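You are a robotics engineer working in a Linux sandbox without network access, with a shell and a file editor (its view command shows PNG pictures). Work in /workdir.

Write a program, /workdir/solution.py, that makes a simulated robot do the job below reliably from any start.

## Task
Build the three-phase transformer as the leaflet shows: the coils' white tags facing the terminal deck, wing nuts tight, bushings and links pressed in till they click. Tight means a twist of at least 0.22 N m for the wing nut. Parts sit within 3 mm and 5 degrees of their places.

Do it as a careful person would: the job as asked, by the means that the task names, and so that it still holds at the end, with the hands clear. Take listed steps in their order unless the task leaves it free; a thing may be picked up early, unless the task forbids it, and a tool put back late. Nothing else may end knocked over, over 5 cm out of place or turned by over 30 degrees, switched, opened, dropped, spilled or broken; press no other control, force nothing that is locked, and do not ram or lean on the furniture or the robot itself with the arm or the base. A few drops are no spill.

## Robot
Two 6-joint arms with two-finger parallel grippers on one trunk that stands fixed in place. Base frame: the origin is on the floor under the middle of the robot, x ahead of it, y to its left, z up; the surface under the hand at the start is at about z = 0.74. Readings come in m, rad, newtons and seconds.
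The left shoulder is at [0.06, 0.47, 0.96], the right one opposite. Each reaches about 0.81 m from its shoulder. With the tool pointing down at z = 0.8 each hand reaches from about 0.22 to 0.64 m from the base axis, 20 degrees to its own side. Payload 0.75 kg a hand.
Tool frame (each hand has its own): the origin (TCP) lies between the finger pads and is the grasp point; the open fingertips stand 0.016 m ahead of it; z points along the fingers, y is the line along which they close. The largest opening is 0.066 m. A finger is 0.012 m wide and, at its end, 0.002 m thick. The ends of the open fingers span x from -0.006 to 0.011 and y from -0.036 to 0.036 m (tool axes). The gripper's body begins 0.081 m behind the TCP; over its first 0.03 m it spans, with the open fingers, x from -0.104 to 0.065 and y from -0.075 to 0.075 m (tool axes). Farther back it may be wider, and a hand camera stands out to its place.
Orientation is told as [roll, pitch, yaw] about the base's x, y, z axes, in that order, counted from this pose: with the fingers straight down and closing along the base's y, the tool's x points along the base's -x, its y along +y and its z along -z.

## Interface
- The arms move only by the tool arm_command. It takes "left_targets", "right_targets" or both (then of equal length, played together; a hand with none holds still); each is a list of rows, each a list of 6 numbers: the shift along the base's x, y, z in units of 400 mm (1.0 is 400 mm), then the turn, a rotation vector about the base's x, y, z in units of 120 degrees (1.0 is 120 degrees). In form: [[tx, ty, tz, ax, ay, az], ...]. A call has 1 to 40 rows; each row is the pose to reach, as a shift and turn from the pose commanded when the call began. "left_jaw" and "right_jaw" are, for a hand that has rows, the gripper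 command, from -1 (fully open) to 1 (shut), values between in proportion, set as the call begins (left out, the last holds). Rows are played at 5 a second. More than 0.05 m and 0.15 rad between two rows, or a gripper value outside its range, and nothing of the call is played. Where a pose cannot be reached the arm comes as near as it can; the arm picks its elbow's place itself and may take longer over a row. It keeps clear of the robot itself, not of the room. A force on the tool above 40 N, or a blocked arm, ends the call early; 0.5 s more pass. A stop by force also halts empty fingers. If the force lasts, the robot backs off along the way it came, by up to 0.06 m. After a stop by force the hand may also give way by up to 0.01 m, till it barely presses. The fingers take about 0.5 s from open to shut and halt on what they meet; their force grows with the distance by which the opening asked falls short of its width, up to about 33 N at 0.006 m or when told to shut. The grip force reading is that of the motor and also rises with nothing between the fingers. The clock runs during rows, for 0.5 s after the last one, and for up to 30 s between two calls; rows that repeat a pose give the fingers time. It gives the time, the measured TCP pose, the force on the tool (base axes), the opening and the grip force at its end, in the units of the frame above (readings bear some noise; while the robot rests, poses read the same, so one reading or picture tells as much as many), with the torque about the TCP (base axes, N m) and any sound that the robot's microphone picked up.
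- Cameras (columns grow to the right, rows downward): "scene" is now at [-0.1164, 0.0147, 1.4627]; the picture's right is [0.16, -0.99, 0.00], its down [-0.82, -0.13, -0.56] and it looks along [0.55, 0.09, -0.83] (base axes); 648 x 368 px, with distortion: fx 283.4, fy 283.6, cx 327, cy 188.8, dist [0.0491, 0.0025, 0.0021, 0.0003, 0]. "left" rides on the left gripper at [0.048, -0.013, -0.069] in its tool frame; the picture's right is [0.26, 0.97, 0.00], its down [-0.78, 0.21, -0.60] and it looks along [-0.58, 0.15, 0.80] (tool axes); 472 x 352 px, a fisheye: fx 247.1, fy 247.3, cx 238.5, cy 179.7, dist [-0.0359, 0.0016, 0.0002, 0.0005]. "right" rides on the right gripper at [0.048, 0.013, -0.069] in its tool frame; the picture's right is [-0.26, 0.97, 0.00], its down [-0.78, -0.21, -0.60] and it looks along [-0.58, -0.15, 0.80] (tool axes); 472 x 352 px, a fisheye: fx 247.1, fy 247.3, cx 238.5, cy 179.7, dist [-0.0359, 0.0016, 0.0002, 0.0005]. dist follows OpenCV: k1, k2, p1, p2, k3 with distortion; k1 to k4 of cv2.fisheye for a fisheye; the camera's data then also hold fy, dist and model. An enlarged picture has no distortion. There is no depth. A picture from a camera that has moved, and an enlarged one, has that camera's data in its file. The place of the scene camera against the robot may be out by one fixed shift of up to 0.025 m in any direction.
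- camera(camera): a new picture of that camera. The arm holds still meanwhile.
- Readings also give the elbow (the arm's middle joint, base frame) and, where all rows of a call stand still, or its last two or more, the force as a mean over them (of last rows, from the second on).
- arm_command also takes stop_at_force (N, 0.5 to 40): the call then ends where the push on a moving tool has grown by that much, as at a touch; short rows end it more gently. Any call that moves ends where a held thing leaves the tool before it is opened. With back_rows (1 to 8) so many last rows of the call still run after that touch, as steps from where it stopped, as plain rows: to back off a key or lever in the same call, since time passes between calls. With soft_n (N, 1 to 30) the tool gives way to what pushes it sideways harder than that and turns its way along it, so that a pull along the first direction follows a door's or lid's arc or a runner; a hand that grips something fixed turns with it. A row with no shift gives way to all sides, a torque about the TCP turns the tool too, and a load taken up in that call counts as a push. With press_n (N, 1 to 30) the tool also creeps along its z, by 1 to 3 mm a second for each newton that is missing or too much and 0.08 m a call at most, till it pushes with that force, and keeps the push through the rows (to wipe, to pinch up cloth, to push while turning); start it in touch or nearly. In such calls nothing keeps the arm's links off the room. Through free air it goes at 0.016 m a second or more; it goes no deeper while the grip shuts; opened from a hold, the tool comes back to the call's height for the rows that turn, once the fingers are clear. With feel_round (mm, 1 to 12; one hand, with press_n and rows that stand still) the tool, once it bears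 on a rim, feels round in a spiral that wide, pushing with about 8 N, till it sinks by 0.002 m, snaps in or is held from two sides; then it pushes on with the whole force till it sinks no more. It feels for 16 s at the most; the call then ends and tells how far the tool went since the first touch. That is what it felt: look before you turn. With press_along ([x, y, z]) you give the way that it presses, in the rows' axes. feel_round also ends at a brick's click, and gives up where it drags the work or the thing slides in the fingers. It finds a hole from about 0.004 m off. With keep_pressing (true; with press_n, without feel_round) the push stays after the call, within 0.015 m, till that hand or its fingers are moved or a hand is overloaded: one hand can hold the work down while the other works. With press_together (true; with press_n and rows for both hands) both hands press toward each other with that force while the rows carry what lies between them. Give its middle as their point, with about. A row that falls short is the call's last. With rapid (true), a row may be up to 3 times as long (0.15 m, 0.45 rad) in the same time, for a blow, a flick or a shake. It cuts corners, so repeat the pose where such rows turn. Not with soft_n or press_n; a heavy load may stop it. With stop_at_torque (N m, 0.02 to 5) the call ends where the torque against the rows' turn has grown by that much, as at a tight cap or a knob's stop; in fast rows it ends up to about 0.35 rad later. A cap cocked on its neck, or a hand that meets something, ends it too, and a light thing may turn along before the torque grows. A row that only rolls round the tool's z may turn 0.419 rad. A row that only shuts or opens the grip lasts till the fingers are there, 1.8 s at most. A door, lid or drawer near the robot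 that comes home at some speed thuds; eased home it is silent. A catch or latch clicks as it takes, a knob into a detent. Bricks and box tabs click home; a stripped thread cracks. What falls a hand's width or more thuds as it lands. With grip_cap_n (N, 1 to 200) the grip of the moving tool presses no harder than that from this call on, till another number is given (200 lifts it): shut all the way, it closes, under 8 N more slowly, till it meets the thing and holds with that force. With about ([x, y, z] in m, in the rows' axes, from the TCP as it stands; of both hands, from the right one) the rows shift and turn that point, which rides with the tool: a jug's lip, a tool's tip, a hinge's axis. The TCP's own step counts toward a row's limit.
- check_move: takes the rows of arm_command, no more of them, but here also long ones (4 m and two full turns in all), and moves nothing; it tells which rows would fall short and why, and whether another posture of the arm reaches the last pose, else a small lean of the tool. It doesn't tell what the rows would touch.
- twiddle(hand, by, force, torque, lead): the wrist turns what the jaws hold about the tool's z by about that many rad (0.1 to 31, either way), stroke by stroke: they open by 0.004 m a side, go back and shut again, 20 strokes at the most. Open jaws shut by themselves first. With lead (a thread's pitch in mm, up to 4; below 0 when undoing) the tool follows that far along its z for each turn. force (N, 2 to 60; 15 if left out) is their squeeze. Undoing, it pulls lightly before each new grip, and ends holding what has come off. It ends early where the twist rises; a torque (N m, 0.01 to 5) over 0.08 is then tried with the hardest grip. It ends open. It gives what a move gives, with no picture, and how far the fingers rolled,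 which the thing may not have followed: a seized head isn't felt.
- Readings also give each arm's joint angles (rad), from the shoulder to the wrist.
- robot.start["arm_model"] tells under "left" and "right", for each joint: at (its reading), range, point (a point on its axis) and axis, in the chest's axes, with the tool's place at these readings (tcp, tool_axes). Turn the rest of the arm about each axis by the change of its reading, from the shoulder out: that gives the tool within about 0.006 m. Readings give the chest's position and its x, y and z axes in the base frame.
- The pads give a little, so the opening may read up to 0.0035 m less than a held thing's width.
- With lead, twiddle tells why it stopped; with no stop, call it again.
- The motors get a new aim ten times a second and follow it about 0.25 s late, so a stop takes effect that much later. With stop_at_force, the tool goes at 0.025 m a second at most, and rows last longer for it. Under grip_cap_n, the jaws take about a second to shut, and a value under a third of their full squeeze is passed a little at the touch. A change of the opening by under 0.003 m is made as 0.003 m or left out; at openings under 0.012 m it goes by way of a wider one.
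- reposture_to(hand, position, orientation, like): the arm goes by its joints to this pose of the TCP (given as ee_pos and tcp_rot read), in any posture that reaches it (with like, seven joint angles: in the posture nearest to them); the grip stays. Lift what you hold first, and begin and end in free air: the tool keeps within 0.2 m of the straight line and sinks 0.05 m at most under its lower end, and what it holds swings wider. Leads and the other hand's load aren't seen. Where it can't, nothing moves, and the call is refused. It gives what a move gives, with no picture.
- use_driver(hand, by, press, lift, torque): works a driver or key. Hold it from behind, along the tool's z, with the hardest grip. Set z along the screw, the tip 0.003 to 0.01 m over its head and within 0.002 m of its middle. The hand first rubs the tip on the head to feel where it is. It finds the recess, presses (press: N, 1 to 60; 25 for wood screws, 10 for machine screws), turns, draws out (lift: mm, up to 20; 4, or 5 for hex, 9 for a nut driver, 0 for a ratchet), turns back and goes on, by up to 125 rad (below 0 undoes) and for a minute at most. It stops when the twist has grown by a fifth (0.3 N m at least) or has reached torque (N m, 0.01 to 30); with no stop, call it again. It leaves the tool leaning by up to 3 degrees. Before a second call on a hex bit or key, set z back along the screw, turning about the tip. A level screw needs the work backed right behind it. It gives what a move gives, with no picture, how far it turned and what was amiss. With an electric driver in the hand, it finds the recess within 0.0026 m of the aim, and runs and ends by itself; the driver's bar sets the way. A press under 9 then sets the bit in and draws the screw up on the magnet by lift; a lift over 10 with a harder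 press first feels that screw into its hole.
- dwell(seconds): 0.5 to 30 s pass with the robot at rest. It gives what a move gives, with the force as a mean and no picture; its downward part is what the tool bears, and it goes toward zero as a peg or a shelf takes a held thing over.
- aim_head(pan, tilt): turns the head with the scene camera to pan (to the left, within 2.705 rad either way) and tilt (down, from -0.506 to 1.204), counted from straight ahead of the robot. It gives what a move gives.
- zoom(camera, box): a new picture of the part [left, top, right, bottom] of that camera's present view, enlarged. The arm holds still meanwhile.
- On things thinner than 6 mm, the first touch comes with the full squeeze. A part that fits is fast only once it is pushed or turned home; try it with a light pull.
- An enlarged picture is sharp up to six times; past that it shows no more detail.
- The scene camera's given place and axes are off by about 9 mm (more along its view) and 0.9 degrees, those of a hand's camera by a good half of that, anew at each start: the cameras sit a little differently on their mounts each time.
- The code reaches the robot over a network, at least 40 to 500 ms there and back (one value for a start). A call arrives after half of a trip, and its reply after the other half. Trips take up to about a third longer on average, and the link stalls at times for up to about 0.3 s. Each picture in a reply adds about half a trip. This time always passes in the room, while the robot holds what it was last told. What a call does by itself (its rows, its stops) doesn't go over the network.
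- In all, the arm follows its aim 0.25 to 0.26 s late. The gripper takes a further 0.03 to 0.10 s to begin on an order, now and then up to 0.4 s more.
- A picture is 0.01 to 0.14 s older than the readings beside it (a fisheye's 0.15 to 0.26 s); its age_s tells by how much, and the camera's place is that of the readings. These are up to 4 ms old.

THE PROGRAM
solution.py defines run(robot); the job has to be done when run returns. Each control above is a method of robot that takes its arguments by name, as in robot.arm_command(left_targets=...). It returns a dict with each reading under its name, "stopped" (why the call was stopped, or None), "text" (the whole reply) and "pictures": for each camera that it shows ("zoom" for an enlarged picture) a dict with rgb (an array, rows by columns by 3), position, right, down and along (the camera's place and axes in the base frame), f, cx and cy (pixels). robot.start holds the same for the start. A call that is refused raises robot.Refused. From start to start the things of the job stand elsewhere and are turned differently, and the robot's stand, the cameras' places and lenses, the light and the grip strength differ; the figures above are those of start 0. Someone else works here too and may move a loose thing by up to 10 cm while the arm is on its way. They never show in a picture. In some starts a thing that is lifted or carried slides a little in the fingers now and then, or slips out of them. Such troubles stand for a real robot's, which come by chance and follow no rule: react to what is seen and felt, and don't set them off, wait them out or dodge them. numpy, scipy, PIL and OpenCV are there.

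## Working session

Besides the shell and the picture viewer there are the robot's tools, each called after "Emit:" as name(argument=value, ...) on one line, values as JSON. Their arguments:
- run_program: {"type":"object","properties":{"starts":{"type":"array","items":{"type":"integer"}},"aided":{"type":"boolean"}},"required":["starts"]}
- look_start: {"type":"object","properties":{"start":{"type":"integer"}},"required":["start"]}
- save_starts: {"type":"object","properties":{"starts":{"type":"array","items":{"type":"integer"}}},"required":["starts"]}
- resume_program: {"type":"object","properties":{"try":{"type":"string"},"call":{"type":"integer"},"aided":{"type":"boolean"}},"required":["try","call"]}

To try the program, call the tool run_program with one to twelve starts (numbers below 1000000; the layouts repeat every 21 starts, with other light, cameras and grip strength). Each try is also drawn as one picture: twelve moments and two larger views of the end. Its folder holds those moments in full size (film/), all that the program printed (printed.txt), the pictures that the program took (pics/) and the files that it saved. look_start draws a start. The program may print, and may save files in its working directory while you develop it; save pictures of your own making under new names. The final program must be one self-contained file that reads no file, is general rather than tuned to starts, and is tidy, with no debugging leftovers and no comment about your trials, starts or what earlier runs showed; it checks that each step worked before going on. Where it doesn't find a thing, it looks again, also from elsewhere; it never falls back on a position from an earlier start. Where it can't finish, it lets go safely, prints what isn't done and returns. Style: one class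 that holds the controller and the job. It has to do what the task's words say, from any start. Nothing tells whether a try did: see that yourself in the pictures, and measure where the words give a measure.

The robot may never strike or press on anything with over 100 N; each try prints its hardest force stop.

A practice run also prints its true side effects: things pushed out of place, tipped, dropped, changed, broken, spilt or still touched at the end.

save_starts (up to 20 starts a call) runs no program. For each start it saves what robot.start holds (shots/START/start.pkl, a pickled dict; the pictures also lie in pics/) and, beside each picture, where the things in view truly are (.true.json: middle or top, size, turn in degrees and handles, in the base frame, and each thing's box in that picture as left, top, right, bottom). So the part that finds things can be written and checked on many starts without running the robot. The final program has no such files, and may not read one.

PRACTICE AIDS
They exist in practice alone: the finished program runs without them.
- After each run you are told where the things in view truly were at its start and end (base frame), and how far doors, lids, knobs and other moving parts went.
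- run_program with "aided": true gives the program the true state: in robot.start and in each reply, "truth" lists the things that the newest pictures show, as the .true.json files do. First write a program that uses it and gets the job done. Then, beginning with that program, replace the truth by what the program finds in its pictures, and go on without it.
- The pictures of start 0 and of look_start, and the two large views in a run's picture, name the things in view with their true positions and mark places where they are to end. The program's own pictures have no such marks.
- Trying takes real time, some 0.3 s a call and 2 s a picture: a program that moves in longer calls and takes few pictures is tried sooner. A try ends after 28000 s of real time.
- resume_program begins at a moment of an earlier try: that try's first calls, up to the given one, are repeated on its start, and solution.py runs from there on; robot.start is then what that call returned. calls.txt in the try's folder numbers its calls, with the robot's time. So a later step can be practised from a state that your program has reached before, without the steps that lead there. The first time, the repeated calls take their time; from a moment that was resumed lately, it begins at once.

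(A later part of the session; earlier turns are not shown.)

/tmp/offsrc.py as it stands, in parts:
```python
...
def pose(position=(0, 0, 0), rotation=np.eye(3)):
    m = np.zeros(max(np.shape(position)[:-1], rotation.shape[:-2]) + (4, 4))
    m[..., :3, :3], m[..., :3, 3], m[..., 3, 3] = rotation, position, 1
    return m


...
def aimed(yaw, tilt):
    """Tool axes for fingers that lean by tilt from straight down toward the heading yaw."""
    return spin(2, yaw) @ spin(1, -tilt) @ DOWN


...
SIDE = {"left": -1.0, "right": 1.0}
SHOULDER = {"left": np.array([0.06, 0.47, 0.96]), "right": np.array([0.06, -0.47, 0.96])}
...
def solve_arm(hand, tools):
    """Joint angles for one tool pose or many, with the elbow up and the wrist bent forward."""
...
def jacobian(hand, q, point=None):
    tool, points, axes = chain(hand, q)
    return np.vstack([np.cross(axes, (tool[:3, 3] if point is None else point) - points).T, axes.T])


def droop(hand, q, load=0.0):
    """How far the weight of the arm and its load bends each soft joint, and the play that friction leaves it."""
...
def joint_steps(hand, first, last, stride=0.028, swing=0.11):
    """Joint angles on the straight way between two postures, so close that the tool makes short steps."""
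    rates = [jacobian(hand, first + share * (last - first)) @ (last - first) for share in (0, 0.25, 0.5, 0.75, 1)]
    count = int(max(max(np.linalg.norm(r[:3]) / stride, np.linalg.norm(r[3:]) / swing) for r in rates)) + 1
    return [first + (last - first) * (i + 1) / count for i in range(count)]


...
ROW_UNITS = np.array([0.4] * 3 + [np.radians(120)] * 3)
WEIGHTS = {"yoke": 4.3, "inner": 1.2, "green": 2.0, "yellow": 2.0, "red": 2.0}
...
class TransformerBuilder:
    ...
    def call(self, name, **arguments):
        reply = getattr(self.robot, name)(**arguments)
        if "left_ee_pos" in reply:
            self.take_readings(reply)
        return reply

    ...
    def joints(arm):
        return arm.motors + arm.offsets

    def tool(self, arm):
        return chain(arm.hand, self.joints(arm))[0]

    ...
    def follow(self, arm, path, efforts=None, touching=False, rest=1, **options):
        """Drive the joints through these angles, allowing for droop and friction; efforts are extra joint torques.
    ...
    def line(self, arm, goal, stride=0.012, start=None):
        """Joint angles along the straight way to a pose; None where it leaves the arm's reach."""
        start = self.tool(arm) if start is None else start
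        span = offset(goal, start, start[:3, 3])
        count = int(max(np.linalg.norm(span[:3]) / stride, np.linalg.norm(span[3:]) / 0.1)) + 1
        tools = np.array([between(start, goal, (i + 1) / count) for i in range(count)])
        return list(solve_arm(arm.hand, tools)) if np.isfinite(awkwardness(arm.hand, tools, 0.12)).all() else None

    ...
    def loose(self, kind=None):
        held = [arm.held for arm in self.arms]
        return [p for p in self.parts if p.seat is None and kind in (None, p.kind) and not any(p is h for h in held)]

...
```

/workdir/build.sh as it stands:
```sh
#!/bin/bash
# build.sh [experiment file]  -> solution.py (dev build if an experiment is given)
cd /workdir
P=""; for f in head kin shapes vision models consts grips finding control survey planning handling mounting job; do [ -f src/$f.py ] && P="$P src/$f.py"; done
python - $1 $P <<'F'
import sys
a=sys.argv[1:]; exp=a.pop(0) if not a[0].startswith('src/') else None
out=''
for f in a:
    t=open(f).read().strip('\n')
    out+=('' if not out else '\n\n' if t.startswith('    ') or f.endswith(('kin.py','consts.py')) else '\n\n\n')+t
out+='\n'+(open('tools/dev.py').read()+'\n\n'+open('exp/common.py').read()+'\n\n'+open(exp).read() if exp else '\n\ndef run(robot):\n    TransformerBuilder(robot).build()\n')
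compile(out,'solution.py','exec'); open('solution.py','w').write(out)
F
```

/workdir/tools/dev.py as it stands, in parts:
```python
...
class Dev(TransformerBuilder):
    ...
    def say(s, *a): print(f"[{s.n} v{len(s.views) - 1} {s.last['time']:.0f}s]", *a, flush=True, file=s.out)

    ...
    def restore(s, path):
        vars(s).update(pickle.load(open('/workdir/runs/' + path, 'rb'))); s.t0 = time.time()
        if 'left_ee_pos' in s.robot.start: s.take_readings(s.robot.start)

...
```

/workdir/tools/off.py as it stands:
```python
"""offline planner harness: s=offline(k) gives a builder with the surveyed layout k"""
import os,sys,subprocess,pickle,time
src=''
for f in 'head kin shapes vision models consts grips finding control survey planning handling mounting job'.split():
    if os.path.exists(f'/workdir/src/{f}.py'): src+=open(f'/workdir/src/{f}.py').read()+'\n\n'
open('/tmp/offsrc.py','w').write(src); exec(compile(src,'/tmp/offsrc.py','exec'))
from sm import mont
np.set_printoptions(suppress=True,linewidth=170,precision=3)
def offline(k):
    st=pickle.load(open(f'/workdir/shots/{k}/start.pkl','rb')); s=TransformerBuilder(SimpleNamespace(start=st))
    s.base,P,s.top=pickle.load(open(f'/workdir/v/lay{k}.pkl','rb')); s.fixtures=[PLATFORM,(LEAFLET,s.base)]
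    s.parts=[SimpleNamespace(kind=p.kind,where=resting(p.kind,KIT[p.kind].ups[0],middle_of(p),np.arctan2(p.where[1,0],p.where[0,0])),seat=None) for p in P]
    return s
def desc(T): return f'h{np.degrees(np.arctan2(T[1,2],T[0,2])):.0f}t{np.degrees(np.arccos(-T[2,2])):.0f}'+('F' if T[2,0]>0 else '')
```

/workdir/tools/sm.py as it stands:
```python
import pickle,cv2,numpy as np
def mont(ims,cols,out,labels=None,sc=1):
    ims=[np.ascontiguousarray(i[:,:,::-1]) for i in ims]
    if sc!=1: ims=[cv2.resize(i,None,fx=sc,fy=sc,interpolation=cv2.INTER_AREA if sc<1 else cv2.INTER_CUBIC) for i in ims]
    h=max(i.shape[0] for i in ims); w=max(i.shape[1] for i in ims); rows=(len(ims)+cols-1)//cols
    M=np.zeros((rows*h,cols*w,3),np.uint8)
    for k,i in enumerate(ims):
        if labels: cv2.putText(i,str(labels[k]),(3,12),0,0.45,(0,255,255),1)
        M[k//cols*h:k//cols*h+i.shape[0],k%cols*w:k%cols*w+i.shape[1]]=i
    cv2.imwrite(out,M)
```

```bash
cd /workdir && grep -n -A32 "MOVE yoke" runs/012_start5/say.txt | cut -c1-190 | head -60; python - <<'E'
import pickle
L=pickle.load(open('/workdir/runs/012_start0/log.pkl','rb'))
print(set(k for l in L for k in l['reply']))
print(set(l['reply'].get('stopped') for r in ('012_start0','012_start1','012_start5','016_start0','017_start0') for l in pickle.load(open(f'/workdir/runs/{r}/log.pkl','rb'))))
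E
grep -h "robot:" runs/01[1-7]_start*/say.txt | sed 's/^\[[^]]*\] *//' | cut -c1-230 | sort | uniq -c | sort -rn | head -14
```

```text
5:[59 v25 121s] MOVE yoke right relay 5.8 [ 0.28 -0.47  0.75] h-133t15F h-60t15F [ 0.32 -0.28  0.74] plan 0s
6-[62 v26 150s]    part yoke 0.91/190 [ 2.  -2.   0.6] [ 0.1  0.2 -0. ]
7-[63 v26 152s]      glide True err [0.5 2.6 0.7] [0. 1. 2.] F [-0.  0.  1.] w 40.0
8-[64 v27 152s]    part yoke 0.90/190 [-0.5  0.1 -0.1] [ 0.1  0.4 -0. ]
9-[65 v27 154s]      glide True err [0.7 2.  0.1] [-0. -2. 11.] F [1. 1. 2.] w 40.0
10-[67 v27 158s]      glide True err [-3.1 -1.  -2.1] [-4. 10.  1.] F [  1.   1. -10.] w 23.6
11-[68 v28 158s]    load True [0.81, 0.81] [-0.7  0.1 -0.5] [-0.1 -0.  -0.1]
12-[70 v28 163s]      glide True err [-0.2 -0.1 -1.1] [ 1.  1. -6.] F [-1. -2. -5.] w 23.6
13-[71 v28 165s]      glide True err [0.5 0.5 1.1] [ 2. -2. -5.] F [-4. -2.  4.] w 23.6
14-[73 v28 168s]      glide True err [1.3 2.  1.2] [ 4. -7.  7.] F [ 0. -0. -3.] w 39.6
15-[73 v28 168s] set down True
16:[73 v28 168s] MOVE yoke right direct 3.2 [ 0.32 -0.28  0.75] h-60t55 h91t55 [ 0.57 -0.03  0.85] plan 0s
17-[76 v29 178s]    part yoke 0.62/198 [ 0.5  0.5 -0.3] [ 0.  -0.2  0.2]
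18-[77 v29 180s]      glide True err [-0.7  1.9  1.2] [ 6. -2.  5.] F [-0.  0.  2.] w 39.6
19-[78 v30 180s]    part yoke 0.47/198 [-0.9 -0.6  0.4] [-0.6  0.2 -1.2]
20-[79 v30 182s]      glide True err [ 1.   1.3 -0.9] [ 3. -0. -0.] F [2. 2. 2.] w 39.6
21-[81 v30 186s]      glide True err [-2.2 -1.7 -3.5] [-2. 12. -2.] F [ 0.  2. -9.] w 23.6
22-[82 v31 186s]    load True [0.66, 0.68] [-1.4 -1.6 -0.9] [ 0.1 -0.7  0.3]
23-[85 v31 198s]      glide True err [ -0.1  -1.3 -16.3] [-10.  25.  -8.] F [ 17.   9. -10.] w 23.6
24-[86 v32 198s]    load True [0.69, 0.77] [5.4 3.5 3.8] [-2.7  3.8  0.4]
25-[87 v33 198s]    seat 0.66/104 [-0.6 -0.8 -1.1] [-0.5  0.1  0.2]
26-[88 v33 201s]      glide True err [ -2.5  -0.6 -37.8] [-21.  32.   8.] F [29. 16. -8.] w 23.8
27-[89 v33 204s]      glide True err [ -3.2  -1.3 -36.6] [-31.  35.   0.] F [ 29.  20. -20.] w 23.8
28-[90 v33 205s]    robot: arm_command ['stops so far: 1, the hardest at 40 N', 'stopped in row 2 (right hand): the force on the tool passed its limit at 40 N (the readings are from after th
29-[90 v33 205s]      glide False err [ -3.1  -0.8 -36.9] [-31.  29.   0.] F [ 2.  2. -3.] w 23.8
30-[91 v33 208s]    robot: arm_command ['stops so far: 1, the hardest at 40 N'] 
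31-[91 v33 208s]      glide True err [ -3.1  -1.3 -26.5] [-28.  23.   6.] F [ 12.  10. -14.] w 23.8
32-[92 v33 210s]    robot: arm_command ['stops so far: 1, the hardest at 40 N'] 
33-[92 v33 210s]      glide True err [-3.1 -1.  -4.6] [-20.  11.   9.] F [ 1.  1. -6.] w 23.8
34-[93 v33 211s]    robot: arm_command ['stops so far: 1, the hardest at 40 N'] 
35-[94 v33 213s]    robot: arm_command ['stops so far: 1, the hardest at 40 N'] 
36-[94 v33 213s]      glide True err [-1.3  0.5 -4.1] [-4. 12.  2.] F [ 6.  3. -2.] w 35.8
37-[94 v33 213s] slipped on True
38-[95 v34 213s] checkpoint yoke
39-[95 v34 213s] MOVE bushing right direct 2.7 [ 0.32 -0.12  0.75] h130t57 h16t35F [ 0.5  -0.03  0.76] plan 1s
40-[96 v34 216s]    robot: arm_command ['stops so far: 1, the hardest at 40 N'] 
41-[97 v34 220s]    robot: arm_command ['stops so far: 1, the hardest at 40 N'] 
42-[98 v35 220s]    part bushing 0.66/224 [-0.3 -3.2  0.2] [ 0.2  0.1 -0.1]
43-[99 v35 222s]    robot: arm_command ['stops so far: 1, the hardest at 40 N'] 
44-[99 v35 222s]      glide True err [1.4 0.6 1.1] [ 1. -3. -6.] F [1. 1. 0.] w 39.8
45-[100 v36 222s]    part bushing 0.66/215 [-0.  -0.4  0.1] [-0.1 -0.  -0.1]
46-[101 v36 225s]    robot: arm_command ['stops so far: 1, the hardest at 40 N'] 
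47-[101 v36 225s]      glide True err [ 1.3 -1.5 -0.1] [ 1.  0. -3.] F [-1. -2.  5.] w 39.6
48-[102 v36 226s]    robot: arm_command ['stops so far: 1, the hardest at 40 N'] 
{'0.92 times; it has an f, cx and cy of its own', 'right_joint angles', '2.27 times; it has an f, cx and cy of its own', 'left_mean force', '4.84 times; it has an f, cx and cy of its own', '4.76 times; it has an f, cx and cy of its own', '1.51 times; it has an f, cx and cy of its own', '3.33 times; it has an f, cx and cy of its own', 'left_gripper_force', 'left_joint angles', 'left_ft_force', 'chest position', '1.42 times; it has an f, cx and cy of its own', 'heard', 'time', 'left_tcp_rot', '1.11 times; it has an f, cx and cy of its own', '1.18 times; it has an f, cx and cy of its own', '1.73 times; it has an f, cx and cy of its own', '0.75 times; it has an f, cx and cy of its own', 'chest axes', '1.05 times; it has an f, cx and cy of its own', 'left_elbow', '3.38 times; it has an f, cx and cy of its own', 'head pan, tilt', '3.17 times; it has an f, cx and cy of its own', '1.08 times; it has an f, cx and cy of its own', '1.50 times; it has an f, cx and cy of its own', '1.07 times; it has an f, cx and cy of its own', 'right_gripper_force', '2.34 times; it has an f, cx and cy of its own', '1.64 times; it has an f, cx and cy of its own', 'left_ee_pos', '8.35 times; it has an f, cx and cy of its own', 'stopped in row 3 (right hand)', '1.03 times; it has an f, cx and cy of its own', '0.71 times; it has an f, cx and cy of its own', '8.44 times; it has an f, cx and cy of its own', '8.69 times; it has an f, cx and cy of its own', '3.27 times; it has an f, cx and cy of its own', "right joints allow a turn about the tool's z of", '3.11 times; it has an f, cx and cy of its own', 'right_elbow', '0.45 times; it has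 an f, cx and cy of its own', 'left_width', '1.30 times; it has an f, cx and cy of its own', 'taken', '1.13 times; it has an f, cx and cy of its own', '0.80 times; it has an f, cx and cy of its own', '1.10 times; it has an f, cx and cy of its own', '1.02 times; it has an f, cx and cy of its own', 'stopped', '8.24 times; it has an f, cx and cy of its own', '4.41 times; it has an f, cx and cy of its own', '4.00 times; it has an f, cx and cy of its own', '3.14 times; it has an f, cx and cy of its own', '8.27 times; it has an f, cx and cy of its own', '8.18 times; it has an f, cx and cy of its own', 'left_torque', 'right_ee_pos', '1.48 times; it has an f, cx and cy of its own', 'right_mean force', '4.13 times; it has an f, cx and cy of its own', "left joints allow a turn about the tool's z of", 'right_ft_force', 'right_tcp_rot', 'right_torque', 'stops so far', '4.42 times; it has an f, cx and cy of its own', '4.30 times; it has an f, cx and cy of its own', '2.17 times; it has an f, cx and cy of its own', '2.76 times; it has an f, cx and cy of its own', 'right_width', '4.83 times; it has an f, cx and cy of its own'}
{None, 'stopped in row 3 (right hand): the force on the tool passed its limit at 50 N (the readings are from after the stop); the commanded pose is now the measured one', 'stopped in row 5 (right hand): the force on the tool passed its limit at 46 N (the readings are from after the stop); the commanded pose is now the measured one', 'stopped in row 2 (right hand): the force on the tool passed its limit at 40 N (the readings are from after the stop); the commanded pose is now the measured one', 'stopped in row 5 (right hand): the held thing left the tool; the commanded pose is now the measured one', 'stopped in row 3 (right hand): the force on the tool passed its limit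 at 42 N (the readings are from after the stop); the commanded pose is now the measured one', 'stopped in row 2 (right hand): the force on the tool passed its limit at 61 N (the readings are from after the stop); the commanded pose is now the measured one', 'stopped in row 2 (right hand): the held thing left the tool; the commanded pose is now the measured one', 'stopped in row 3 (right hand): the force on the tool passed its limit at 53 N (the readings are from after the stop); the commanded pose is now the measured one', 'stopped in row 2 (right hand): the force on the tool passed its limit at 43 N (the readings are from after the stop); the commanded pose is now the measured one'}
     24 robot: arm_command ['stops so far: 1, the hardest at 40 N'] 
      4 robot: arm_command ['heard: snap'] 
      3 robot: arm_command ['stops so far: 1, the hardest at 42 N'] 
      1 robot: arm_command ['stops so far: 3, the hardest at 50 N'] 
      1 robot: arm_command ['stops so far: 3, the hardest at 50 N', 'stopped in row 3 (right hand): the force on the tool passed its limit at 50 N (the readings are from after the stop); the commanded pose is now the measured one'] stoppe
      1 robot: arm_command ['stops so far: 2, the hardest at 46 N', 'stopped in row 5 (right hand): the force on the tool passed its limit at 46 N (the readings are from after the stop); the commanded pose is now the measured one'] stoppe
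      1 robot: arm_command ['stops so far: 1, the hardest at 43 N', 'stopped in row 2 (right hand): the force on the tool passed its limit at 43 N (the readings are from after the stop); the commanded pose is now the measured one'] stoppe
      1 robot: arm_command ['stops so far: 1, the hardest at 42 N', 'stopped in row 3 (right hand): the force on the tool passed its limit at 42 N (the readings are from after the stop); the commanded pose is now the measured one'] stoppe
      1 robot: arm_command ['stops so far: 1, the hardest at 40 N', 'stopped in row 2 (right hand): the force on the tool passed its limit at 40 N (the readings are from after the stop); the commanded pose is now the measured one'] stoppe
      1 robot: arm_command ['stopped in row 5 (right hand): the held thing left the tool; the commanded pose is now the measured one'] stopped in row 5 (right hand): the held thing left the tool; the commanded pose is now the measured one
      1 robot: arm_command ['stopped in row 3 (right hand): the force on the tool passed its limit at 53 N (the readings are from after the stop); the commanded pose is now the measured one'] stopped in row 3 (right hand): the force on th
      1 robot: arm_command ['stopped in row 22 (right hand): the held thing left the tool; the commanded pose is now the measured one'] stopped in row 22 (right hand): the held thing left the tool; the commanded pose is now the measured o
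      1 robot: arm_command ['stopped in row 2 (right hand): the held thing left the tool; the commanded pose is now the measured one'] stopped in row 2 (right hand): the held thing left the tool; the commanded pose is now the measured one
      1 robot: arm_command ['stopped in row 2 (right hand): the force on the tool passed its limit at 61 N (the readings are from after the stop); the commanded pose is now the measured one'] stopped in row 2 (right hand): the force on th
```

```bash
cd /workdir && cat tools/lg.py | cut -c1-260; python tools/lg.py 012_start5 80 94 right 2>&1 | cut -c1-220
```

```text
"""lg.py run first last hand: joint readings, forces per call"""
from lib import *
L=pickle.load(open(f'../runs/{sys.argv[1]}/log.pkl','rb')); h=sys.argv[4] if len(sys.argv)>4 else 'right'
for e in L[int(sys.argv[2])-1:int(sys.argv[3])]:
    r=e['reply']
    if h+'_ee_pos' not in r: print(e['n'],e['name']); continue
    rows=e['args'].get(h+'_targets'); 
    print(e['n'],e['name'][:4],f"{r['time']:.0f}",np.array(r[h+'_ee_pos'])*1000,'q',np.delete(r[h+'_joint angles'],2),'F',np.round(r[h+'_ft_force']),'T',r[h+'_torque'],'rows',rows and len(rows),rows and (np.array(rows[-1])*ROW_UNITS*1000).round(0))
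Traceback (most recent call last):
  File "/workdir/tools/lg.py", line 3, in <module>
    L=pickle.load(open(f'../runs/{sys.argv[1]}/log.pkl','rb')); h=sys.argv[4] if len(sys.argv)>4 else 'right'
                  ~~~~^^^^^^^^^^^^^^^^^^^^^^^^^^^^^^^^^^^^^^^
FileNotFoundError: [Errno 2] No such file or directory: '../runs/012_start5/log.pkl'
```

```bash
cd /workdir && cat tools/vw.py | cut -c1-220; cd tools && python vw.py 012_start5 29-34 3 1.0 2>&1 | tail -3
```

```text
"""vw.py run first last [cols] [scale] [raw]: montage of logged views with the best fit drawn in"""
from lib import *
V=pickle.load(open(f'../runs/{sys.argv[1]}/views.pkl','rb')); ims=[]; labs=[]
idx=[i for part in sys.argv[2].split(',') for i in (range(int(part.split('-')[0]),int(part.split('-')[-1])+1))]
cols=int(sys.argv[3]) if len(sys.argv)>3 else 4; sc=float(sys.argv[4]) if len(sys.argv)>4 else 0.7
for i in idx:
    if i>=len(V): break
    r=V[i]; rgb=cv2.imdecode(r['rgb'],1); v=SimpleNamespace(rgb=(rgb/255).astype(np.float32),where=r['where'],f=r['f'],centre=r['centre'],size=np.array(rgb.shape[1::-1]),blurred={})
    items=[]; lab=f"{i} {r['camera'][0]}"
    if r['fits'] and len(sys.argv)<=5:
        f=max(r['fits'],key=lambda f:f[2]); oth=[(fingers_shape(round(o/MM)),t,0.001) for o,t in zip(r['openings'],r['tools'])]
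        items=[(BASE if f[0]=='base' else SHAPES[f[0]],f[1],oth)]; lab+=f' {f[0]} {f[2]:.2f}'
    im=overlay(v,items,1)
    if im.shape[1]>472: im=im[:,88:560]
    ims.append(im); labs.append(lab)
mont(ims,cols,'../v/t0.png',labs,sc)
```

```bash
cd /workdir/tools && python lg.py 012_start5 80 94 right 2>&1 | cut -c1-220
```

```text
80 arm_ 184 [ 311.7 -285.7  758.1] q [ 1.054  0.726  1.943 -0.742  1.25   2.798] F [1. 2. 2.] T [0.05, 0.06, -0.06] rows 2 [0. 0. 0. 0. 0. 0.]
81 arm_ 186 [ 309.3 -287.1  788.9] q [ 1.054  0.63   1.974 -0.719  1.295  2.738] F [ 0.  2. -9.] T [0.09, 0.03, 0.07] rows 6 [ 1.  2. 42. 17. -1.  2.]
82 zoom
83 arm_ 195 [567.7 -42.  969.4] q [ 0.485  0.873  0.777  0.922  1.101 -1.201] F [-8. -4. -6.] T [-0.13, 0.04, 0.08] rows 40 [ 258.  244.  192.   44. -120. 2647.]
84 arm_ 197 [579.5 -42.1 919.5] q [ 0.468  0.995  0.717  0.974  1.1   -1.319] F [ 0. -0. -4.] T [-0.14, -0.01, 0.01] rows 6 [ 11.  -2. -56.   1.  -3.  36.]
85 arm_ 198 [577.3 -43.6 903. ] q [ 0.468  0.997  0.771  1.     1.07  -1.34 ] F [ 17.   9. -10.] T [0.1, -0.04, 0.05] rows 2 [ -4.   0.  18.  22. -19.  -7.]
86 zoom
87 zoom
88 arm_ 201 [578.3 -45.3 882.2] q [ 0.463  0.991  0.874  1.1    0.99  -1.475] F [29. 16. -8.] T [-0.19, -0.17, 0.41] rows 5 [  3.  -4.   1.  51. -34. -33.]
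89 arm_ 204 [577.5 -45.8 883.4] q [ 0.464  0.981  0.887  1.087  0.983 -1.461] F [ 29.  20. -20.] T [0.18, -0.08, 0.29] rows 9 [-1. -1.  0. -6. 20. -5.]
90 arm_ 205 [577.6 -45.5 883.1] q [ 0.466  0.981  0.89   1.089  0.977 -1.468] F [ 2.  2. -3.] T [0.02, 0.05, 0.07] rows 9 [ -0.   2.  37.  35. -34.   2.]
91 arm_ 208 [577.6 -45.9 883.5] q [ 0.464  0.979  0.892  1.093  0.979 -1.48 ] F [ 12.  10. -14.] T [0.13, 0.0, 0.18] rows 11 [  3.   0.  41.  42. -51.   2.]
92 arm_ 210 [577.9 -45.8 882.8] q [ 0.464  0.977  0.902  1.108  0.97  -1.506] F [ 1.  1. -6.] T [-0.1, 0.02, 0.05] rows 3 [  1.  -1. -27.  -6.   7.  -7.]
93 arm_ 211 [579.8 -44.7 884.2] q [ 0.464  0.977  0.908  1.133  0.958 -1.525] F [ 6.  4. -3.] T [-0.02, 0.07, 0.09] rows 2 [0. 0. 0. 0. 0. 0.]
94 arm_ 213 [574.7 -82.4 903.9] q [ 0.407  0.871  1.037  1.117  1.014 -1.555] F [ 6.  3. -2.] T [0.01, -0.02, -0.13] rows 7 [ -7. -39.  17. -26.   9.  14.]
```

View /workdir/v/t0.png

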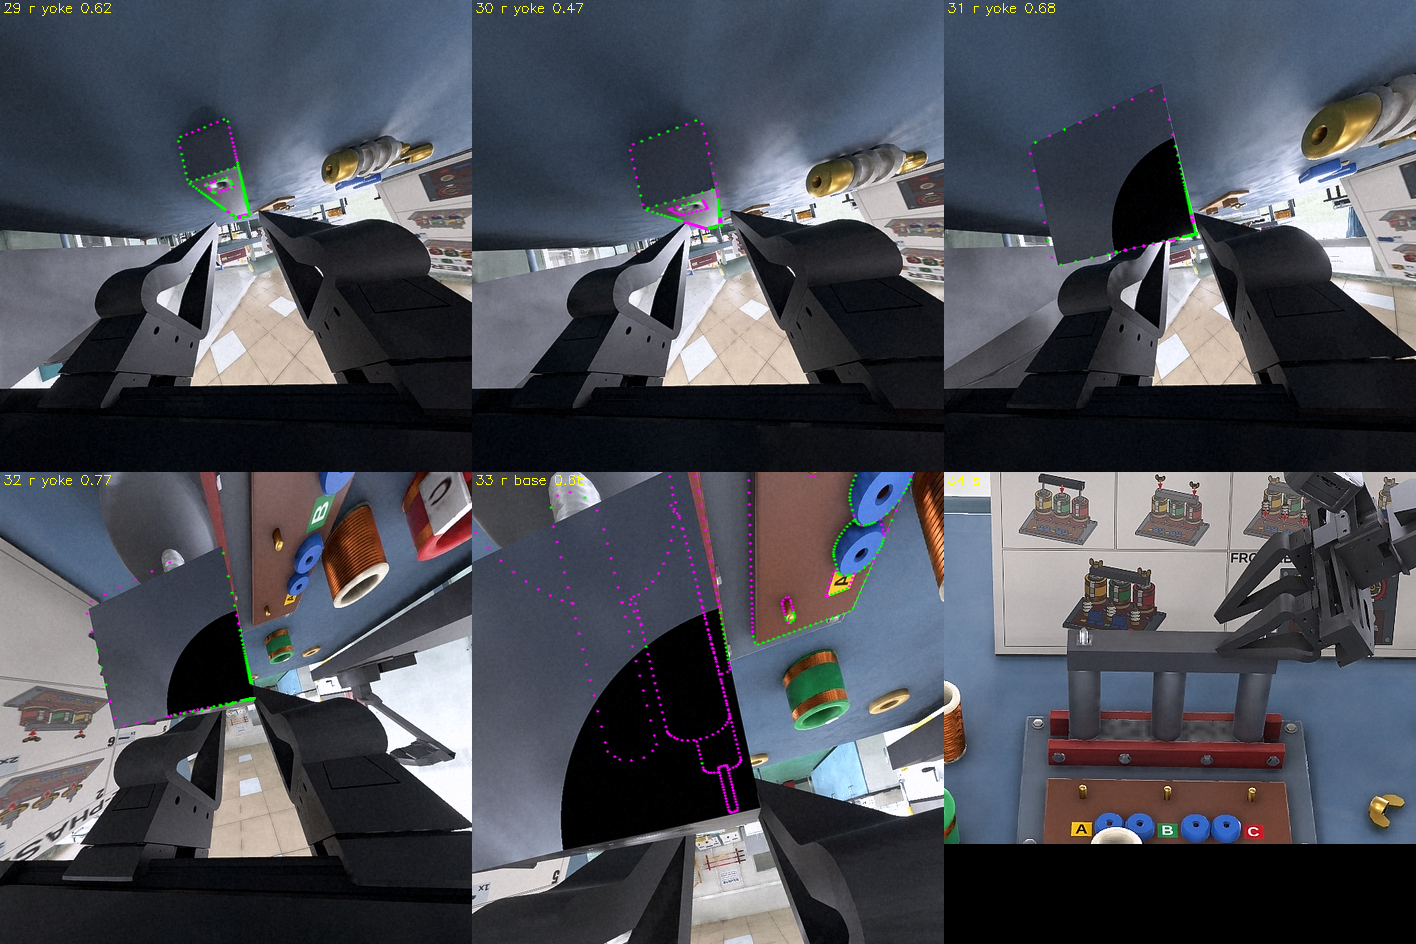

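```bash
cd /workdir && cat > exp/e9.py <<'E'
def experiment(s):
    a=s.arms[1]; h='right'
    def step(label,row,n=2):
        r=s.call('arm_command',right_targets=[(np.array(row)/ROW_UNITS).tolist()]*n); q=a.motors
        tau=jacobian(h,q).T@np.r_[a.force,a.torque]
        s.say(label,(np.array(r[h+'_ee_pos'])*1000).round(1),'q',(q[:3]*1000).round(),'F',a.force.round(),'tau',tau[:3].round(1),r['stopped'] or '')
    step('still',[0]*6)
    for i in range(9): step('up',[0,0,0.008,0,0,0])
    step('still',[0]*6,10)
    for i in range(8): step('down',[0,0,-0.008,0,0,0])
    for i in range(5): step('in',[-0.0036,-0.0018,0,0,0,0])
    for i in range(5): step('out',[0.0036,0.0018,0,0,0,0])
E
./build.sh exp/e9.py; grep -n "^ *8[2-5]" runs/012_start5/calls.txt | cut -c1-100
```

```text
82:82 186.0 s zoom
83:83 195.3 s arm_command
84:84 197.3 s arm_command
85:85 198.5 s arm_command
```

Emit:
resume_program(try="012_start5", call=83)

```text
start 5: the program ran to its end; ended at 233 s after 29 calls; force stops 0; side effects: tr yoke is still touched; picture: runs/018_start5/film.png
truly, at the start (base frame, m): end ring middle [0.299, 0.331, 0.745], turned 130.0 degrees; inner coil middle [0.422, 0.01, 0.772], turned 5.0 degrees; yellow outer coil middle [0.71, 0.253, 0.768], turned 18.0 degrees; end ring middle [0.587, 0.267, 0.745], turned -119.0 degrees; inner coil middle [0.576, 0.16, 0.772], turned 54.0 degrees; green outer coil middle [0.462, 0.163, 0.768], turned -140.0 degrees; end ring middle [0.524, 0.457, 0.745], turned -20.0 degrees; inner coil middle [0.693, 0.356, 0.772], turned -63.0 degrees; red outer coil middle [0.354, -0.015, 0.768], turned 84.0 degrees; top yoke middle [0.281, -0.473, 0.75], turned 46.0 degrees; plug-in bushing middle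 [0.427, -0.09, 0.753], turned 56.0 degrees; plug-in bushing middle [0.412, -0.21, 0.753], turned -149.0 degrees; plug-in bushing middle [0.325, -0.125, 0.753], turned 119.0 degrees; wing nut middle [0.539, -0.415, 0.748], turned -152.0 degrees; star link middle [0.607, -0.278, 0.747], turned -109.0 degrees; wing nut middle [0.509, -0.209, 0.748], turned -34.0 degrees
truly, at the end (base frame, m): end ring middle [0.299, 0.331, 0.745], turned 130.0 degrees; inner coil middle [0.422, 0.01, 0.772], turned 5.0 degrees; yellow outer coil middle [0.71, 0.253, 0.768], turned 18.0 degrees; end ring middle [0.587, 0.267, 0.745], turned -119.0 degrees; inner coil middle [0.576, 0.16, 0.772], turned 54.0 degrees; green outer coil middle [0.462, 0.163, 0.768], turned -140.0 degrees; end ring middle [0.524, 0.457, 0.745], turned -20.0 degrees; inner coil middle [0.693, 0.356, 0.772], turned -63.0 degrees; red outer coil middle [0.354, -0.015, 0.768], turned 84.0 degrees; top yoke middle [0.559, -0.03, 0.882], turned -94.0 degrees; plug-in bushing middle [0.427, -0.09, 0.753], turned 56.0 degrees; plug-in bushing middle [0.412, -0.21, 0.753], turned -149.0 degrees; plug-in bushing middle [0.325, -0.125, 0.753], turned 119.0 degrees; wing nut middle [0.539, -0.415, 0.748], turned -152.0 degrees; star link middle [0.607, -0.278, 0.747], turned -109.0 degrees; wing nut middle [0.509, -0.209, 0.748], turned -34.0 degrees
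```

```bash
cd /workdir && cut -c1-160 runs/018_start5/say.txt
```

```text
[1 v-1 196s] still [567.8 -41.8 969.6] q [485. 873. 777.] F [-6. -3. -6.] tau [1.1 4.2 3.5] 
[2 v-1 198s] up [569.4 -40.6 978.9] q [485. 874. 747.] F [-9. -4. -7.] tau [1.6 4.3 3.8] 
[3 v-1 199s] up [569.5 -40.  986.4] q [485. 876. 719.] F [-8. -4. -6.] tau [1.2 3.4 3.2] 
[4 v-1 200s] up [569.8 -39.4 994.2] q [485. 880. 686.] F [-5. -2. -6.] tau [0.7 4.  3. ] 
[5 v-1 202s] up [569.5 -39.9 999.5] q [485. 880. 668.] F [-7. -3. -6.] tau [1.5 3.8 3.3] 
[6 v-1 203s] up [ 569.8  -39.9 1009.7] q [485. 881. 632.] F [-9. -4. -6.] tau [1.9 3.6 3.3] 
[7 v-1 204s] up [ 570.   -39.7 1017.5] q [485. 890. 590.] F [-10.  -5.  -7.] tau [1.5 3.8 3.5] 
[8 v-1 205s] up [ 570.2  -39.7 1025.1] q [485. 902. 541.] F [-7. -4. -7.] tau [0.9 3.8 3.2] 
[9 v-1 207s] up [ 570.7  -39.6 1033.1] q [484. 913. 494.] F [-9. -4. -8.] tau [1.7 4.3 3.5] 
[10 v-1 208s] up [ 571.6  -39.3 1041.6] q [484. 949. 393.] F [-7. -4. -7.] tau [1.  4.1 3.1] 
[11 v-1 211s] still [ 571.7  -39.3 1041.5] q [484. 951. 391.] F [-6. -3. -6.] tau [1.3 3.1 2.3] 
[12 v-1 212s] down [ 573.2  -39.3 1013.8] q [484. 953. 469.] F [ 9.  5. -5.] tau [-1.2  4.   1.2] 
[13 v-1 213s] down [573.5 -39.1 997.8] q [484. 953. 520.] F [13.  6. -7.] tau [-2.4  5.   1.3] 
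[14 v-1 214s] down [573.2 -39.  980.4] q [484. 953. 576.] F [16.  8. -7.] tau [-2.7  4.9  0.7] 
[15 v-1 216s] down [572.8 -39.3 970.4] q [484. 952. 609.] F [17.  9. -6.] tau [-2.6  4.5  0.3] 
[16 v-1 217s] down [571.7 -39.6 958.4] q [484. 951. 649.] F [18. 10. -8.] tau [-2.6  5.3  0.5] 
[17 v-1 218s] down [570.5 -40.1 947.5] q [484. 952. 684.] F [19. 11. -9.] tau [-2.5  5.4  0.3] 
[18 v-1 219s] down [570.5 -40.5 940.1] q [484. 951. 710.] F [14.  8. -9.] tau [-1.7  5.7  1.1] 
[19 v-1 220s] down [570.5 -40.4 935.1] q [484. 950. 731.] F [18.  8. -9.] tau [-3.3  5.6  0.5] 
[20 v-1 222s] in [566.2 -42.7 920.8] q [483. 949. 777.] F [ 23.  12. -10.] tau [-3.5  5.2 -0.7] 
[21 v-1 223s]    robot: arm_command ['stopped in row 2 (right hand): the arm was blocked; the commanded pose is now the measured one'] stopped in row 2 (right h
[21 v-1 223s] in [563.2 -44.5 909. ] q [483. 948. 817.] F [-0. -1. -1.] tau [-0.5  0.8  0.6] stopped in row 2 (right hand): the arm was blocked; the commanded p
[22 v-1 224s] in [557.8 -47.9 892.8] q [483. 948. 862.] F [ 4.  2. -8.] tau [-0.5  4.7  2. ] 
[23 v-1 225s] in [554.4 -50.2 884.8] q [483. 942. 897.] F [10.  6. -6.] tau [-1.5  2.8 -0.3] 
[24 v-1 227s] in [550.7 -52.3 885.8] q [482. 920. 937.] F [ 8.  5. -6.] tau [-1.   3.2  0.2] 
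[25 v-1 228s] out [552.8 -50.8 892.7] q [483. 919. 919.] F [-4. -2. -6.] tau [0.5 4.4 3.2] 
[26 v-1 229s] out [557.4 -48.6 903.3] q [482. 923. 878.] F [-8. -4. -5.] tau [1.  3.7 3.5] 
[27 v-1 230s] out [561.2 -46.5 903.2] q [483. 945. 837.] F [-8. -4. -5.] tau [1.2 3.9 3.5] 
[28 v-1 232s] out [564.6 -44.6 903.4] q [483. 968. 791.] F [-8. -3. -6.] tau [1.8 4.1 3.6] 
[29 v-1 233s] out [566.8 -41.5 903. ] q [485. 992. 745.] F [-10.  -5.  -6.] tau [1.5 4.4 4. ] 
[29 v-1 233s] real 40
```

```bash
cd /workdir
cd tools && cat > _a.py <<'E'
from off import *
import glob
rows=[]
for f in sorted(glob.glob('../runs/01[0-7]_start*/log.pkl')):
    L=pickle.load(open(f,'rb')); prev=None
    for e in L:
        r=e['reply']
        if 'left_ee_pos' not in r: continue
        for i,h in enumerate(SIDE):
            if prev is not None and h+'_targets' in e['args'] and not r['stopped']:
                q=e['motors'][i]; dq=q-prev['motors'][i]; tau=jacobian(h,q).T@np.r_[r[h+'_ft_force'],r[h+'_torque']]
                rr=np.linalg.norm((np.array(r[h+'_ee_pos'])-SHOULDER[h])[:2])
                rows.append((f[8:18],e['n'],h[0],len(e['args'][h+'_targets']),rr,dq[1],tau[1],droop(h,q)[0][1]*265,r[h+'_width'],r[h+'_gripper_force']))
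        prev=e
up=[r for r in rows if r[5]<-0.01 and r[3]<15]; dn=[r for r in rows if r[5]>0.01 and r[3]<15]
for nm,S in (('up',up),('down',dn)):
    for lo,hi in ((2,4),(4,5),(5,6),(6,6.5),(6.5,7),(7,7.5),(7.5,9)):
        t=[r[6] for r in S if lo<=r[7]<hi and r[9]<8]
        if t: print(nm,'G',lo,hi,len(t),np.round(np.percentile(t,[10,50,90]),1))
print('loaded rises'); 
for r in sorted([r for r in up if r[9]>15],key=lambda r:-r[7])[:22]: print(r[:4],np.round(r[4:],3))
E
python _a.py 2>&1 | cut -c1-200 | tail -40; grep -A22 "MOVE yoke.*direct" ../runs/012_start0/say.txt | grep glide | cut -c1-120
```

```text
up G 2 4 12 [0.3 0.7 1.2]
up G 4 5 8 [0.4 0.8 1.2]
up G 5 6 15 [0.5 0.8 1.1]
up G 6 6.5 7 [0.6 0.8 1.3]
up G 6.5 7 6 [0.2 0.8 1.9]
down G 2 4 5 [-0.5 -0.2  0. ]
down G 4 5 3 [-1.4 -0.3 -0.2]
down G 5 6 26 [-0.8 -0.3  0.1]
down G 6 6.5 19 [-0.7 -0.2  0.3]
down G 6.5 7 18 [-0.5  0.2  0.6]
down G 7 7.5 1 [-0.2 -0.2 -0.2]
loaded rises
('012_start5', 89, 'r', 9) [ 0.669 -0.011  9.949  6.968  0.024 32.8  ]
('011_start5', 171, 'l', 6) [ 0.673 -0.049  3.208  6.845  0.057 33.4  ]
('011_start5', 24, 'r', 6) [ 0.659 -0.066  1.658  6.802  0.054 32.7  ]
('010_start5', 82, 'r', 6) [ 0.66  -0.073  1.62   6.743  0.054 32.9  ]
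('017_start0', 158, 'r', 3) [ 0.605 -0.049  0.375  6.729  0.028 32.3  ]
('017_start0', 80, 'r', 3) [ 0.605 -0.048 -0.391  6.728  0.03  32.9  ]
('017_start0', 2, 'r', 3) [ 0.606 -0.045  0.346  6.721  0.015 32.8  ]
('017_start0', 82, 'r', 3) [ 0.605 -0.041 -0.662  6.624  0.031 33.2  ]
('011_start5', 117, 'r', 6) [ 0.657 -0.051  2.851  6.62   0.038 33.5  ]
('017_start0', 4, 'r', 3) [ 0.605 -0.041 -0.09   6.617  0.015 32.9  ]
('017_start0', 160, 'r', 3) [ 0.604 -0.046  0.119  6.611  0.028 32.5  ]
('017_start0', 162, 'r', 3) [ 0.604 -0.034  1.028  6.518  0.029 32.9  ]
('017_start0', 84, 'r', 3) [ 0.605 -0.045  0.084  6.499  0.032 33.2  ]
('017_start0', 6, 'r', 3) [ 0.605 -0.044  1.104  6.495  0.015 32.7  ]
('017_start0', 164, 'r', 3) [ 0.603 -0.035  0.979  6.413  0.029 33.1  ]
('011_start5', 35, 'r', 3) [ 0.627 -0.011  1.317  6.41   0.054 32.9  ]
('017_start0', 8, 'r', 3) [ 0.605 -0.029  0.046  6.409  0.015 32.8  ]
('017_start0', 86, 'r', 3) [ 0.605 -0.034  0.127  6.399  0.033 32.7  ]
('011_start5', 43, 'r', 3) [ 0.626 -0.018  2.072  6.394  0.054 33.3  ]
('011_start5', 101, 'l', 6) [ 0.64  -0.055  2.966  6.389  0.038 32.7  ]
('017_start0', 166, 'r', 3) [ 0.602 -0.031  2.136  6.315  0.029 32.1  ]
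('017_start0', 10, 'r', 3) [ 0.605 -0.034  0.012  6.305  0.015 32.7  ]
[62 v26 144s]      glide True err [ 0.2 -1.   0. ] [ 7. -4.  2.] F [ 1. -1.  2.] w 40.0
[64 v27 146s]      glide True err [0.5 0.2 0.7] [-1. -5. -1.] F [ 1. -1.  2.] w 40.0
[66 v27 149s]      glide True err [-2.8  0.  -8.4] [-7. 21.  1.] F [  5.  -1. -10.] w 23.7
[69 v28 157s]      glide True err [-2.3 -0.7 -4.5] [-2.  7.  5.] F [-1. -0. -4.] w 23.7
[72 v30 159s]      glide True err [ 1.4 -0.8 -0.1] [2. 3. 2.] F [-4. -3. -5.] w 23.7
[73 v30 160s]      glide True err [ 1.5 -1.  -1.5] [ 1. -1. -3.] F [ 7.  4. -6.] w 23.7
[74 v30 161s]      glide True err [ 0.6 -1.5 -1.4] [-0.  7. -8.] F [ 9.  4. -7.] w 23.7
[75 v30 162s]      glide True err [0.8 1.  7.1] [  8. -15.   3.] F [ 2.  1. -1.] w 23.7
[77 v30 165s]      glide True err [ 0.3 -1.5 -2.4] [-7.  4.  0.] F [ 1.  0. -8.] w 23.7
[80 v32 167s]      glide True err [ 1.9 -0.3  3.6] [  2. -11.  -4.] F [-5. -2. -5.] w 23.7
[81 v32 168s]      glide True err [-1.  -0.4 -0.5] [2. 3. 0.] F [ 0. -0. -5.] w 23.7
[82 v32 169s]      glide True err [-1.3 -1.  -1.7] [-3. 12. -3.] F [-6. -2. -5.] w 23.7
[83 v32 171s]      glide True err [0.9 1.3 2.6] [ 4. -9.  5.] F [-0.  1. -4.] w 23.7
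```

```bash
cd /workdir && cat > exp/e9.py <<'E'
def experiment(s):
    s.restore('012_start5/ckpt_59.pkl'); a=s.arms[1]; h='right'
    a.held=s.loose('yoke')[0]; a.grip=pose(); WEIGHTS['yoke']=6.3
    bent,play=droop(h,s.joints(a),6.3); a.lean=np.array([0,-1,1,0,1,-1.]); a.command=a.motors-bent+a.lean*play
    def tell(label):
        q=a.motors; tau=jacobian(h,q).T@np.r_[a.force,a.torque]; t=s.tool(a)
        s.say(label,'r',round(np.linalg.norm((t[:3,3]-SHOULDER[h])[:2])*1000),'z',round(t[2,3]*1000,1),'q',(q[1:3]*1000).round(),'G',round(droop(h,q)[0][1]*265,2),'tau',tau[1:3].round(1),'Fz',a.force[2])
    def at(r,z,hd=0.0): return pose(SHOULDER[h]*[1,1,0]+[r*np.cos(hd),r*np.sin(hd),z],aimed(hd+0.3,0.7))
    s.follow(a,joint_steps(h,s.joints(a),solve_arm(h,at(0.45,0.9))))
    for r in (0.5,0.56,0.6,0.62,0.64,0.655,0.67,0.685):
        s.follow(a,s.line(a,at(r,0.9))); s.follow(a,s.line(a,at(r,0.86))); tell('low ')
        stop=s.follow(a,s.line(a,at(r,0.895),0.008),touching=True)[0]; tell('rise')
        s.call('dwell',seconds=2); tell('wait')
        if stop: break
E
./build.sh exp/e9.py
```

```text
(no output)
```

Emit:
resume_program(try="012_start5", call=81)

```text
start 5: the program ran to its end; ended at 262 s after 33 calls; force stops 0; side effects: tr yoke is still touched; picture: runs/019_start5/film.png
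truly, at the start (base frame, m): end ring middle [0.299, 0.331, 0.745], turned 130.0 degrees; inner coil middle [0.422, 0.01, 0.772], turned 5.0 degrees; yellow outer coil middle [0.71, 0.253, 0.768], turned 18.0 degrees; end ring middle [0.587, 0.267, 0.745], turned -119.0 degrees; inner coil middle [0.576, 0.16, 0.772], turned 54.0 degrees; green outer coil middle [0.462, 0.163, 0.768], turned -140.0 degrees; end ring middle [0.524, 0.457, 0.745], turned -20.0 degrees; inner coil middle [0.693, 0.356, 0.772], turned -63.0 degrees; red outer coil middle [0.354, -0.015, 0.768], turned 84.0 degrees; top yoke middle [0.281, -0.473, 0.75], turned 46.0 degrees; plug-in bushing middle [0.427, -0.09, 0.753], turned 56.0 degrees; plug-in bushing middle [0.412, -0.21, 0.753], turned -149.0 degrees; plug-in bushing middle [0.325, -0.125, 0.753], turned 119.0 degrees; wing nut middle [0.539, -0.415, 0.748], turned -152.0 degrees; star link middle [0.607, -0.278, 0.747], turned -109.0 degrees; wing nut middle [0.509, -0.209, 0.748], turned -34.0 degrees
truly, at the end (base frame, m): end ring middle [0.299, 0.331, 0.745], turned 130.0 degrees; inner coil middle [0.422, 0.01, 0.772], turned 5.0 degrees; yellow outer coil middle [0.71, 0.253, 0.768], turned 18.0 degrees; end ring middle [0.587, 0.267, 0.745], turned -119.0 degrees; inner coil middle [0.576, 0.16, 0.772], turned 54.0 degrees; green outer coil middle [0.462, 0.163, 0.768], turned -140.0 degrees; end ring middle [0.524, 0.457, 0.745], turned -20.0 degrees; inner coil middle [0.693, 0.356, 0.772], turned -63.0 degrees; red outer coil middle [0.354, -0.015, 0.768], turned 84.0 degrees; top yoke middle [0.748, -0.475, 0.865], turned -164.0 degrees; plug-in bushing middle [0.427, -0.09, 0.753], turned 56.0 degrees;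 plug-in bushing middle [0.412, -0.21, 0.753], turned -149.0 degrees; plug-in bushing middle [0.325, -0.125, 0.753], turned 119.0 degrees; wing nut middle [0.539, -0.415, 0.748], turned -152.0 degrees; star link middle [0.607, -0.278, 0.747], turned -109.0 degrees; wing nut middle [0.509, -0.209, 0.748], turned -34.0 degrees
```

```bash
cd /workdir && cut -c1-160 runs/019_start5/say.txt
```

```text
[3 v-1 197s] low  r 496 z 856.2 q [ 346. 1997.] G 4.31 tau [2.4 1.4] Fz -4.9
[4 v-1 199s] rise r 504 z 899.7 q [ 266. 1958.] G 4.03 tau [4.1 3. ] Fz -8.4
[5 v-1 202s] wait r 503 z 900.4 q [ 264. 1956.] G 4.02 tau [4.2 2.9] Fz -8.5
[7 v-1 206s] low  r 555 z 856.2 q [ 492. 1737.] G 5.11 tau [2.9 2. ] Fz -5.0
[8 v-1 208s] rise r 565 z 900.4 q [ 433. 1676.] G 4.95 tau [4.7 2.7] Fz -8.5
[9 v-1 211s] wait r 566 z 902.1 q [ 431. 1674.] G 4.95 tau [4.4 2.4] Fz -8.0
[11 v-1 214s] low  r 597 z 856.3 q [ 606. 1524.] G 5.69 tau [2.1 1.4] Fz -3.4
[12 v-1 216s] rise r 604 z 899.7 q [ 546. 1480.] G 5.52 tau [5.1 3.1] Fz -8.7
[13 v-1 219s] wait r 604 z 901.7 q [ 544. 1476.] G 5.52 tau [5.2 3.1] Fz -8.9
[15 v-1 222s] low  r 617 z 856.0 q [ 664. 1415.] G 5.96 tau [2.1 1.3] Fz -3.3
[16 v-1 224s] rise r 620 z 867.5 q [ 664. 1360.] G 5.99 tau [8.  2.2] Fz -14.8
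[17 v-1 227s] wait r 621 z 869.8 q [ 661. 1358.] G 5.98 tau [7.9 2. ] Fz -14.7
[19 v-1 230s] low  r 637 z 856.8 q [ 728. 1293.] G 6.23 tau [2.2 1.6] Fz -3.2
[20 v-1 233s] rise r 641 z 870.6 q [ 728. 1233.] G 6.26 tau [7.9 2.8] Fz -13.6
[21 v-1 236s] wait r 642 z 872.6 q [ 726. 1230.] G 6.26 tau [7.4 2.2] Fz -13.1
[23 v-1 239s] low  r 650 z 857.0 q [ 774. 1199.] G 6.41 tau [2.3 1.5] Fz -3.4
[24 v-1 241s] rise r 657 z 875.7 q [ 774. 1132.] G 6.45 tau [7.  2.3] Fz -11.9
[25 v-1 244s] wait r 658 z 877.5 q [ 773. 1131.] G 6.45 tau [6.9 2. ] Fz -11.9
[27 v-1 248s] low  r 666 z 854.1 q [ 833. 1099.] G 6.62 tau [2.8 2. ] Fz -4.0
[28 v-1 250s] rise r 671 z 876.4 q [ 834. 1014.] G 6.66 tau [7.  2.1] Fz -11.8
[29 v-1 253s] wait r 672 z 878.5 q [ 831. 1012.] G 6.66 tau [6.6 1.7] Fz -11.4
[31 v-1 256s] low  r 683 z 852.9 q [908. 958.] G 6.87 tau [2.6 1.9] Fz -3.4
[32 v-1 259s] rise r 685 z 871.6 q [908. 883.] G 6.89 tau [7.1 1.8] Fz -12.3
[33 v-1 262s] wait r 685 z 873.5 q [907. 881.] G 6.89 tau [7.5 2. ] Fz -12.8
[33 v-1 262s] real 70
```

```bash
cd /workdir && cat > exp/e9.py <<'E'
def experiment(s):
    s.restore('012_start5/ckpt_59.pkl'); a=s.arms[1]; h='right'
    a.held=s.loose('yoke')[0]; a.grip=pose(); WEIGHTS['yoke']=6.3
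    bent,play=droop(h,s.joints(a),6.3); a.lean=np.array([0,-1,1,0,1,-1.]); a.command=a.motors-bent+a.lean*play
    def tell(label):
        q=a.motors; tau=jacobian(h,q).T@np.r_[a.force,a.torque]; t=s.tool(a)
        s.say(label,'r',round(np.linalg.norm((t[:3,3]-SHOULDER[h])[:2])*1000),'z',round(t[2,3]*1000,1),'q',(q[1:3]*1000).round(),'G',round(droop(h,q)[0][1]*265,2),'tau',tau[1:3].round(1),'Fz',a.force[2],'w',a.opening)
    def at(r,z,hd=0.0): return pose(SHOULDER[h]*[1,1,0]+[r*np.cos(hd),r*np.sin(hd),z],aimed(hd,np.radians(55)))
    s.follow(a,joint_steps(h,s.joints(a),solve_arm(h,at(0.5,0.82))))
    for r in (0.64,0.69,0.73):
        s.follow(a,s.line(a,at(r,0.81))); s.follow(a,s.line(a,at(r,0.756),0.008),touching=True); tell('low ')
        stop=s.follow(a,s.line(a,at(r,0.82),0.008),touching=True)[0]; tell('rise')
        stop=s.follow(a,s.line(a,at(r-0.01,0.85),0.008),touching=True)[0]; tell('more')
        q=s.joints(a); up=np.array([0,-0.02,0,0,0,0]); jerk=np.array([0,0,0.07,0,-0.07,0])
        for k in (0.5,1):
            s.follow(a,[q+up,q+up,q+up-k*jerk,q+2*up,q+3*up,q+4*up,q+5*up],touching=True); tell('jerk'); q=s.joints(a)
        s.follow(a,s.line(a,at(r,0.756),0.008),touching=True); tell('low ')
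        stop=s.follow(a,s.line(a,at(r,0.79),0.008)+s.line(a,at(0.56,0.85),0.015,at(r,0.79)),touching=True)[0]; tell('in  ')
E
./build.sh exp/e9.py
```

```text
(no output)
```

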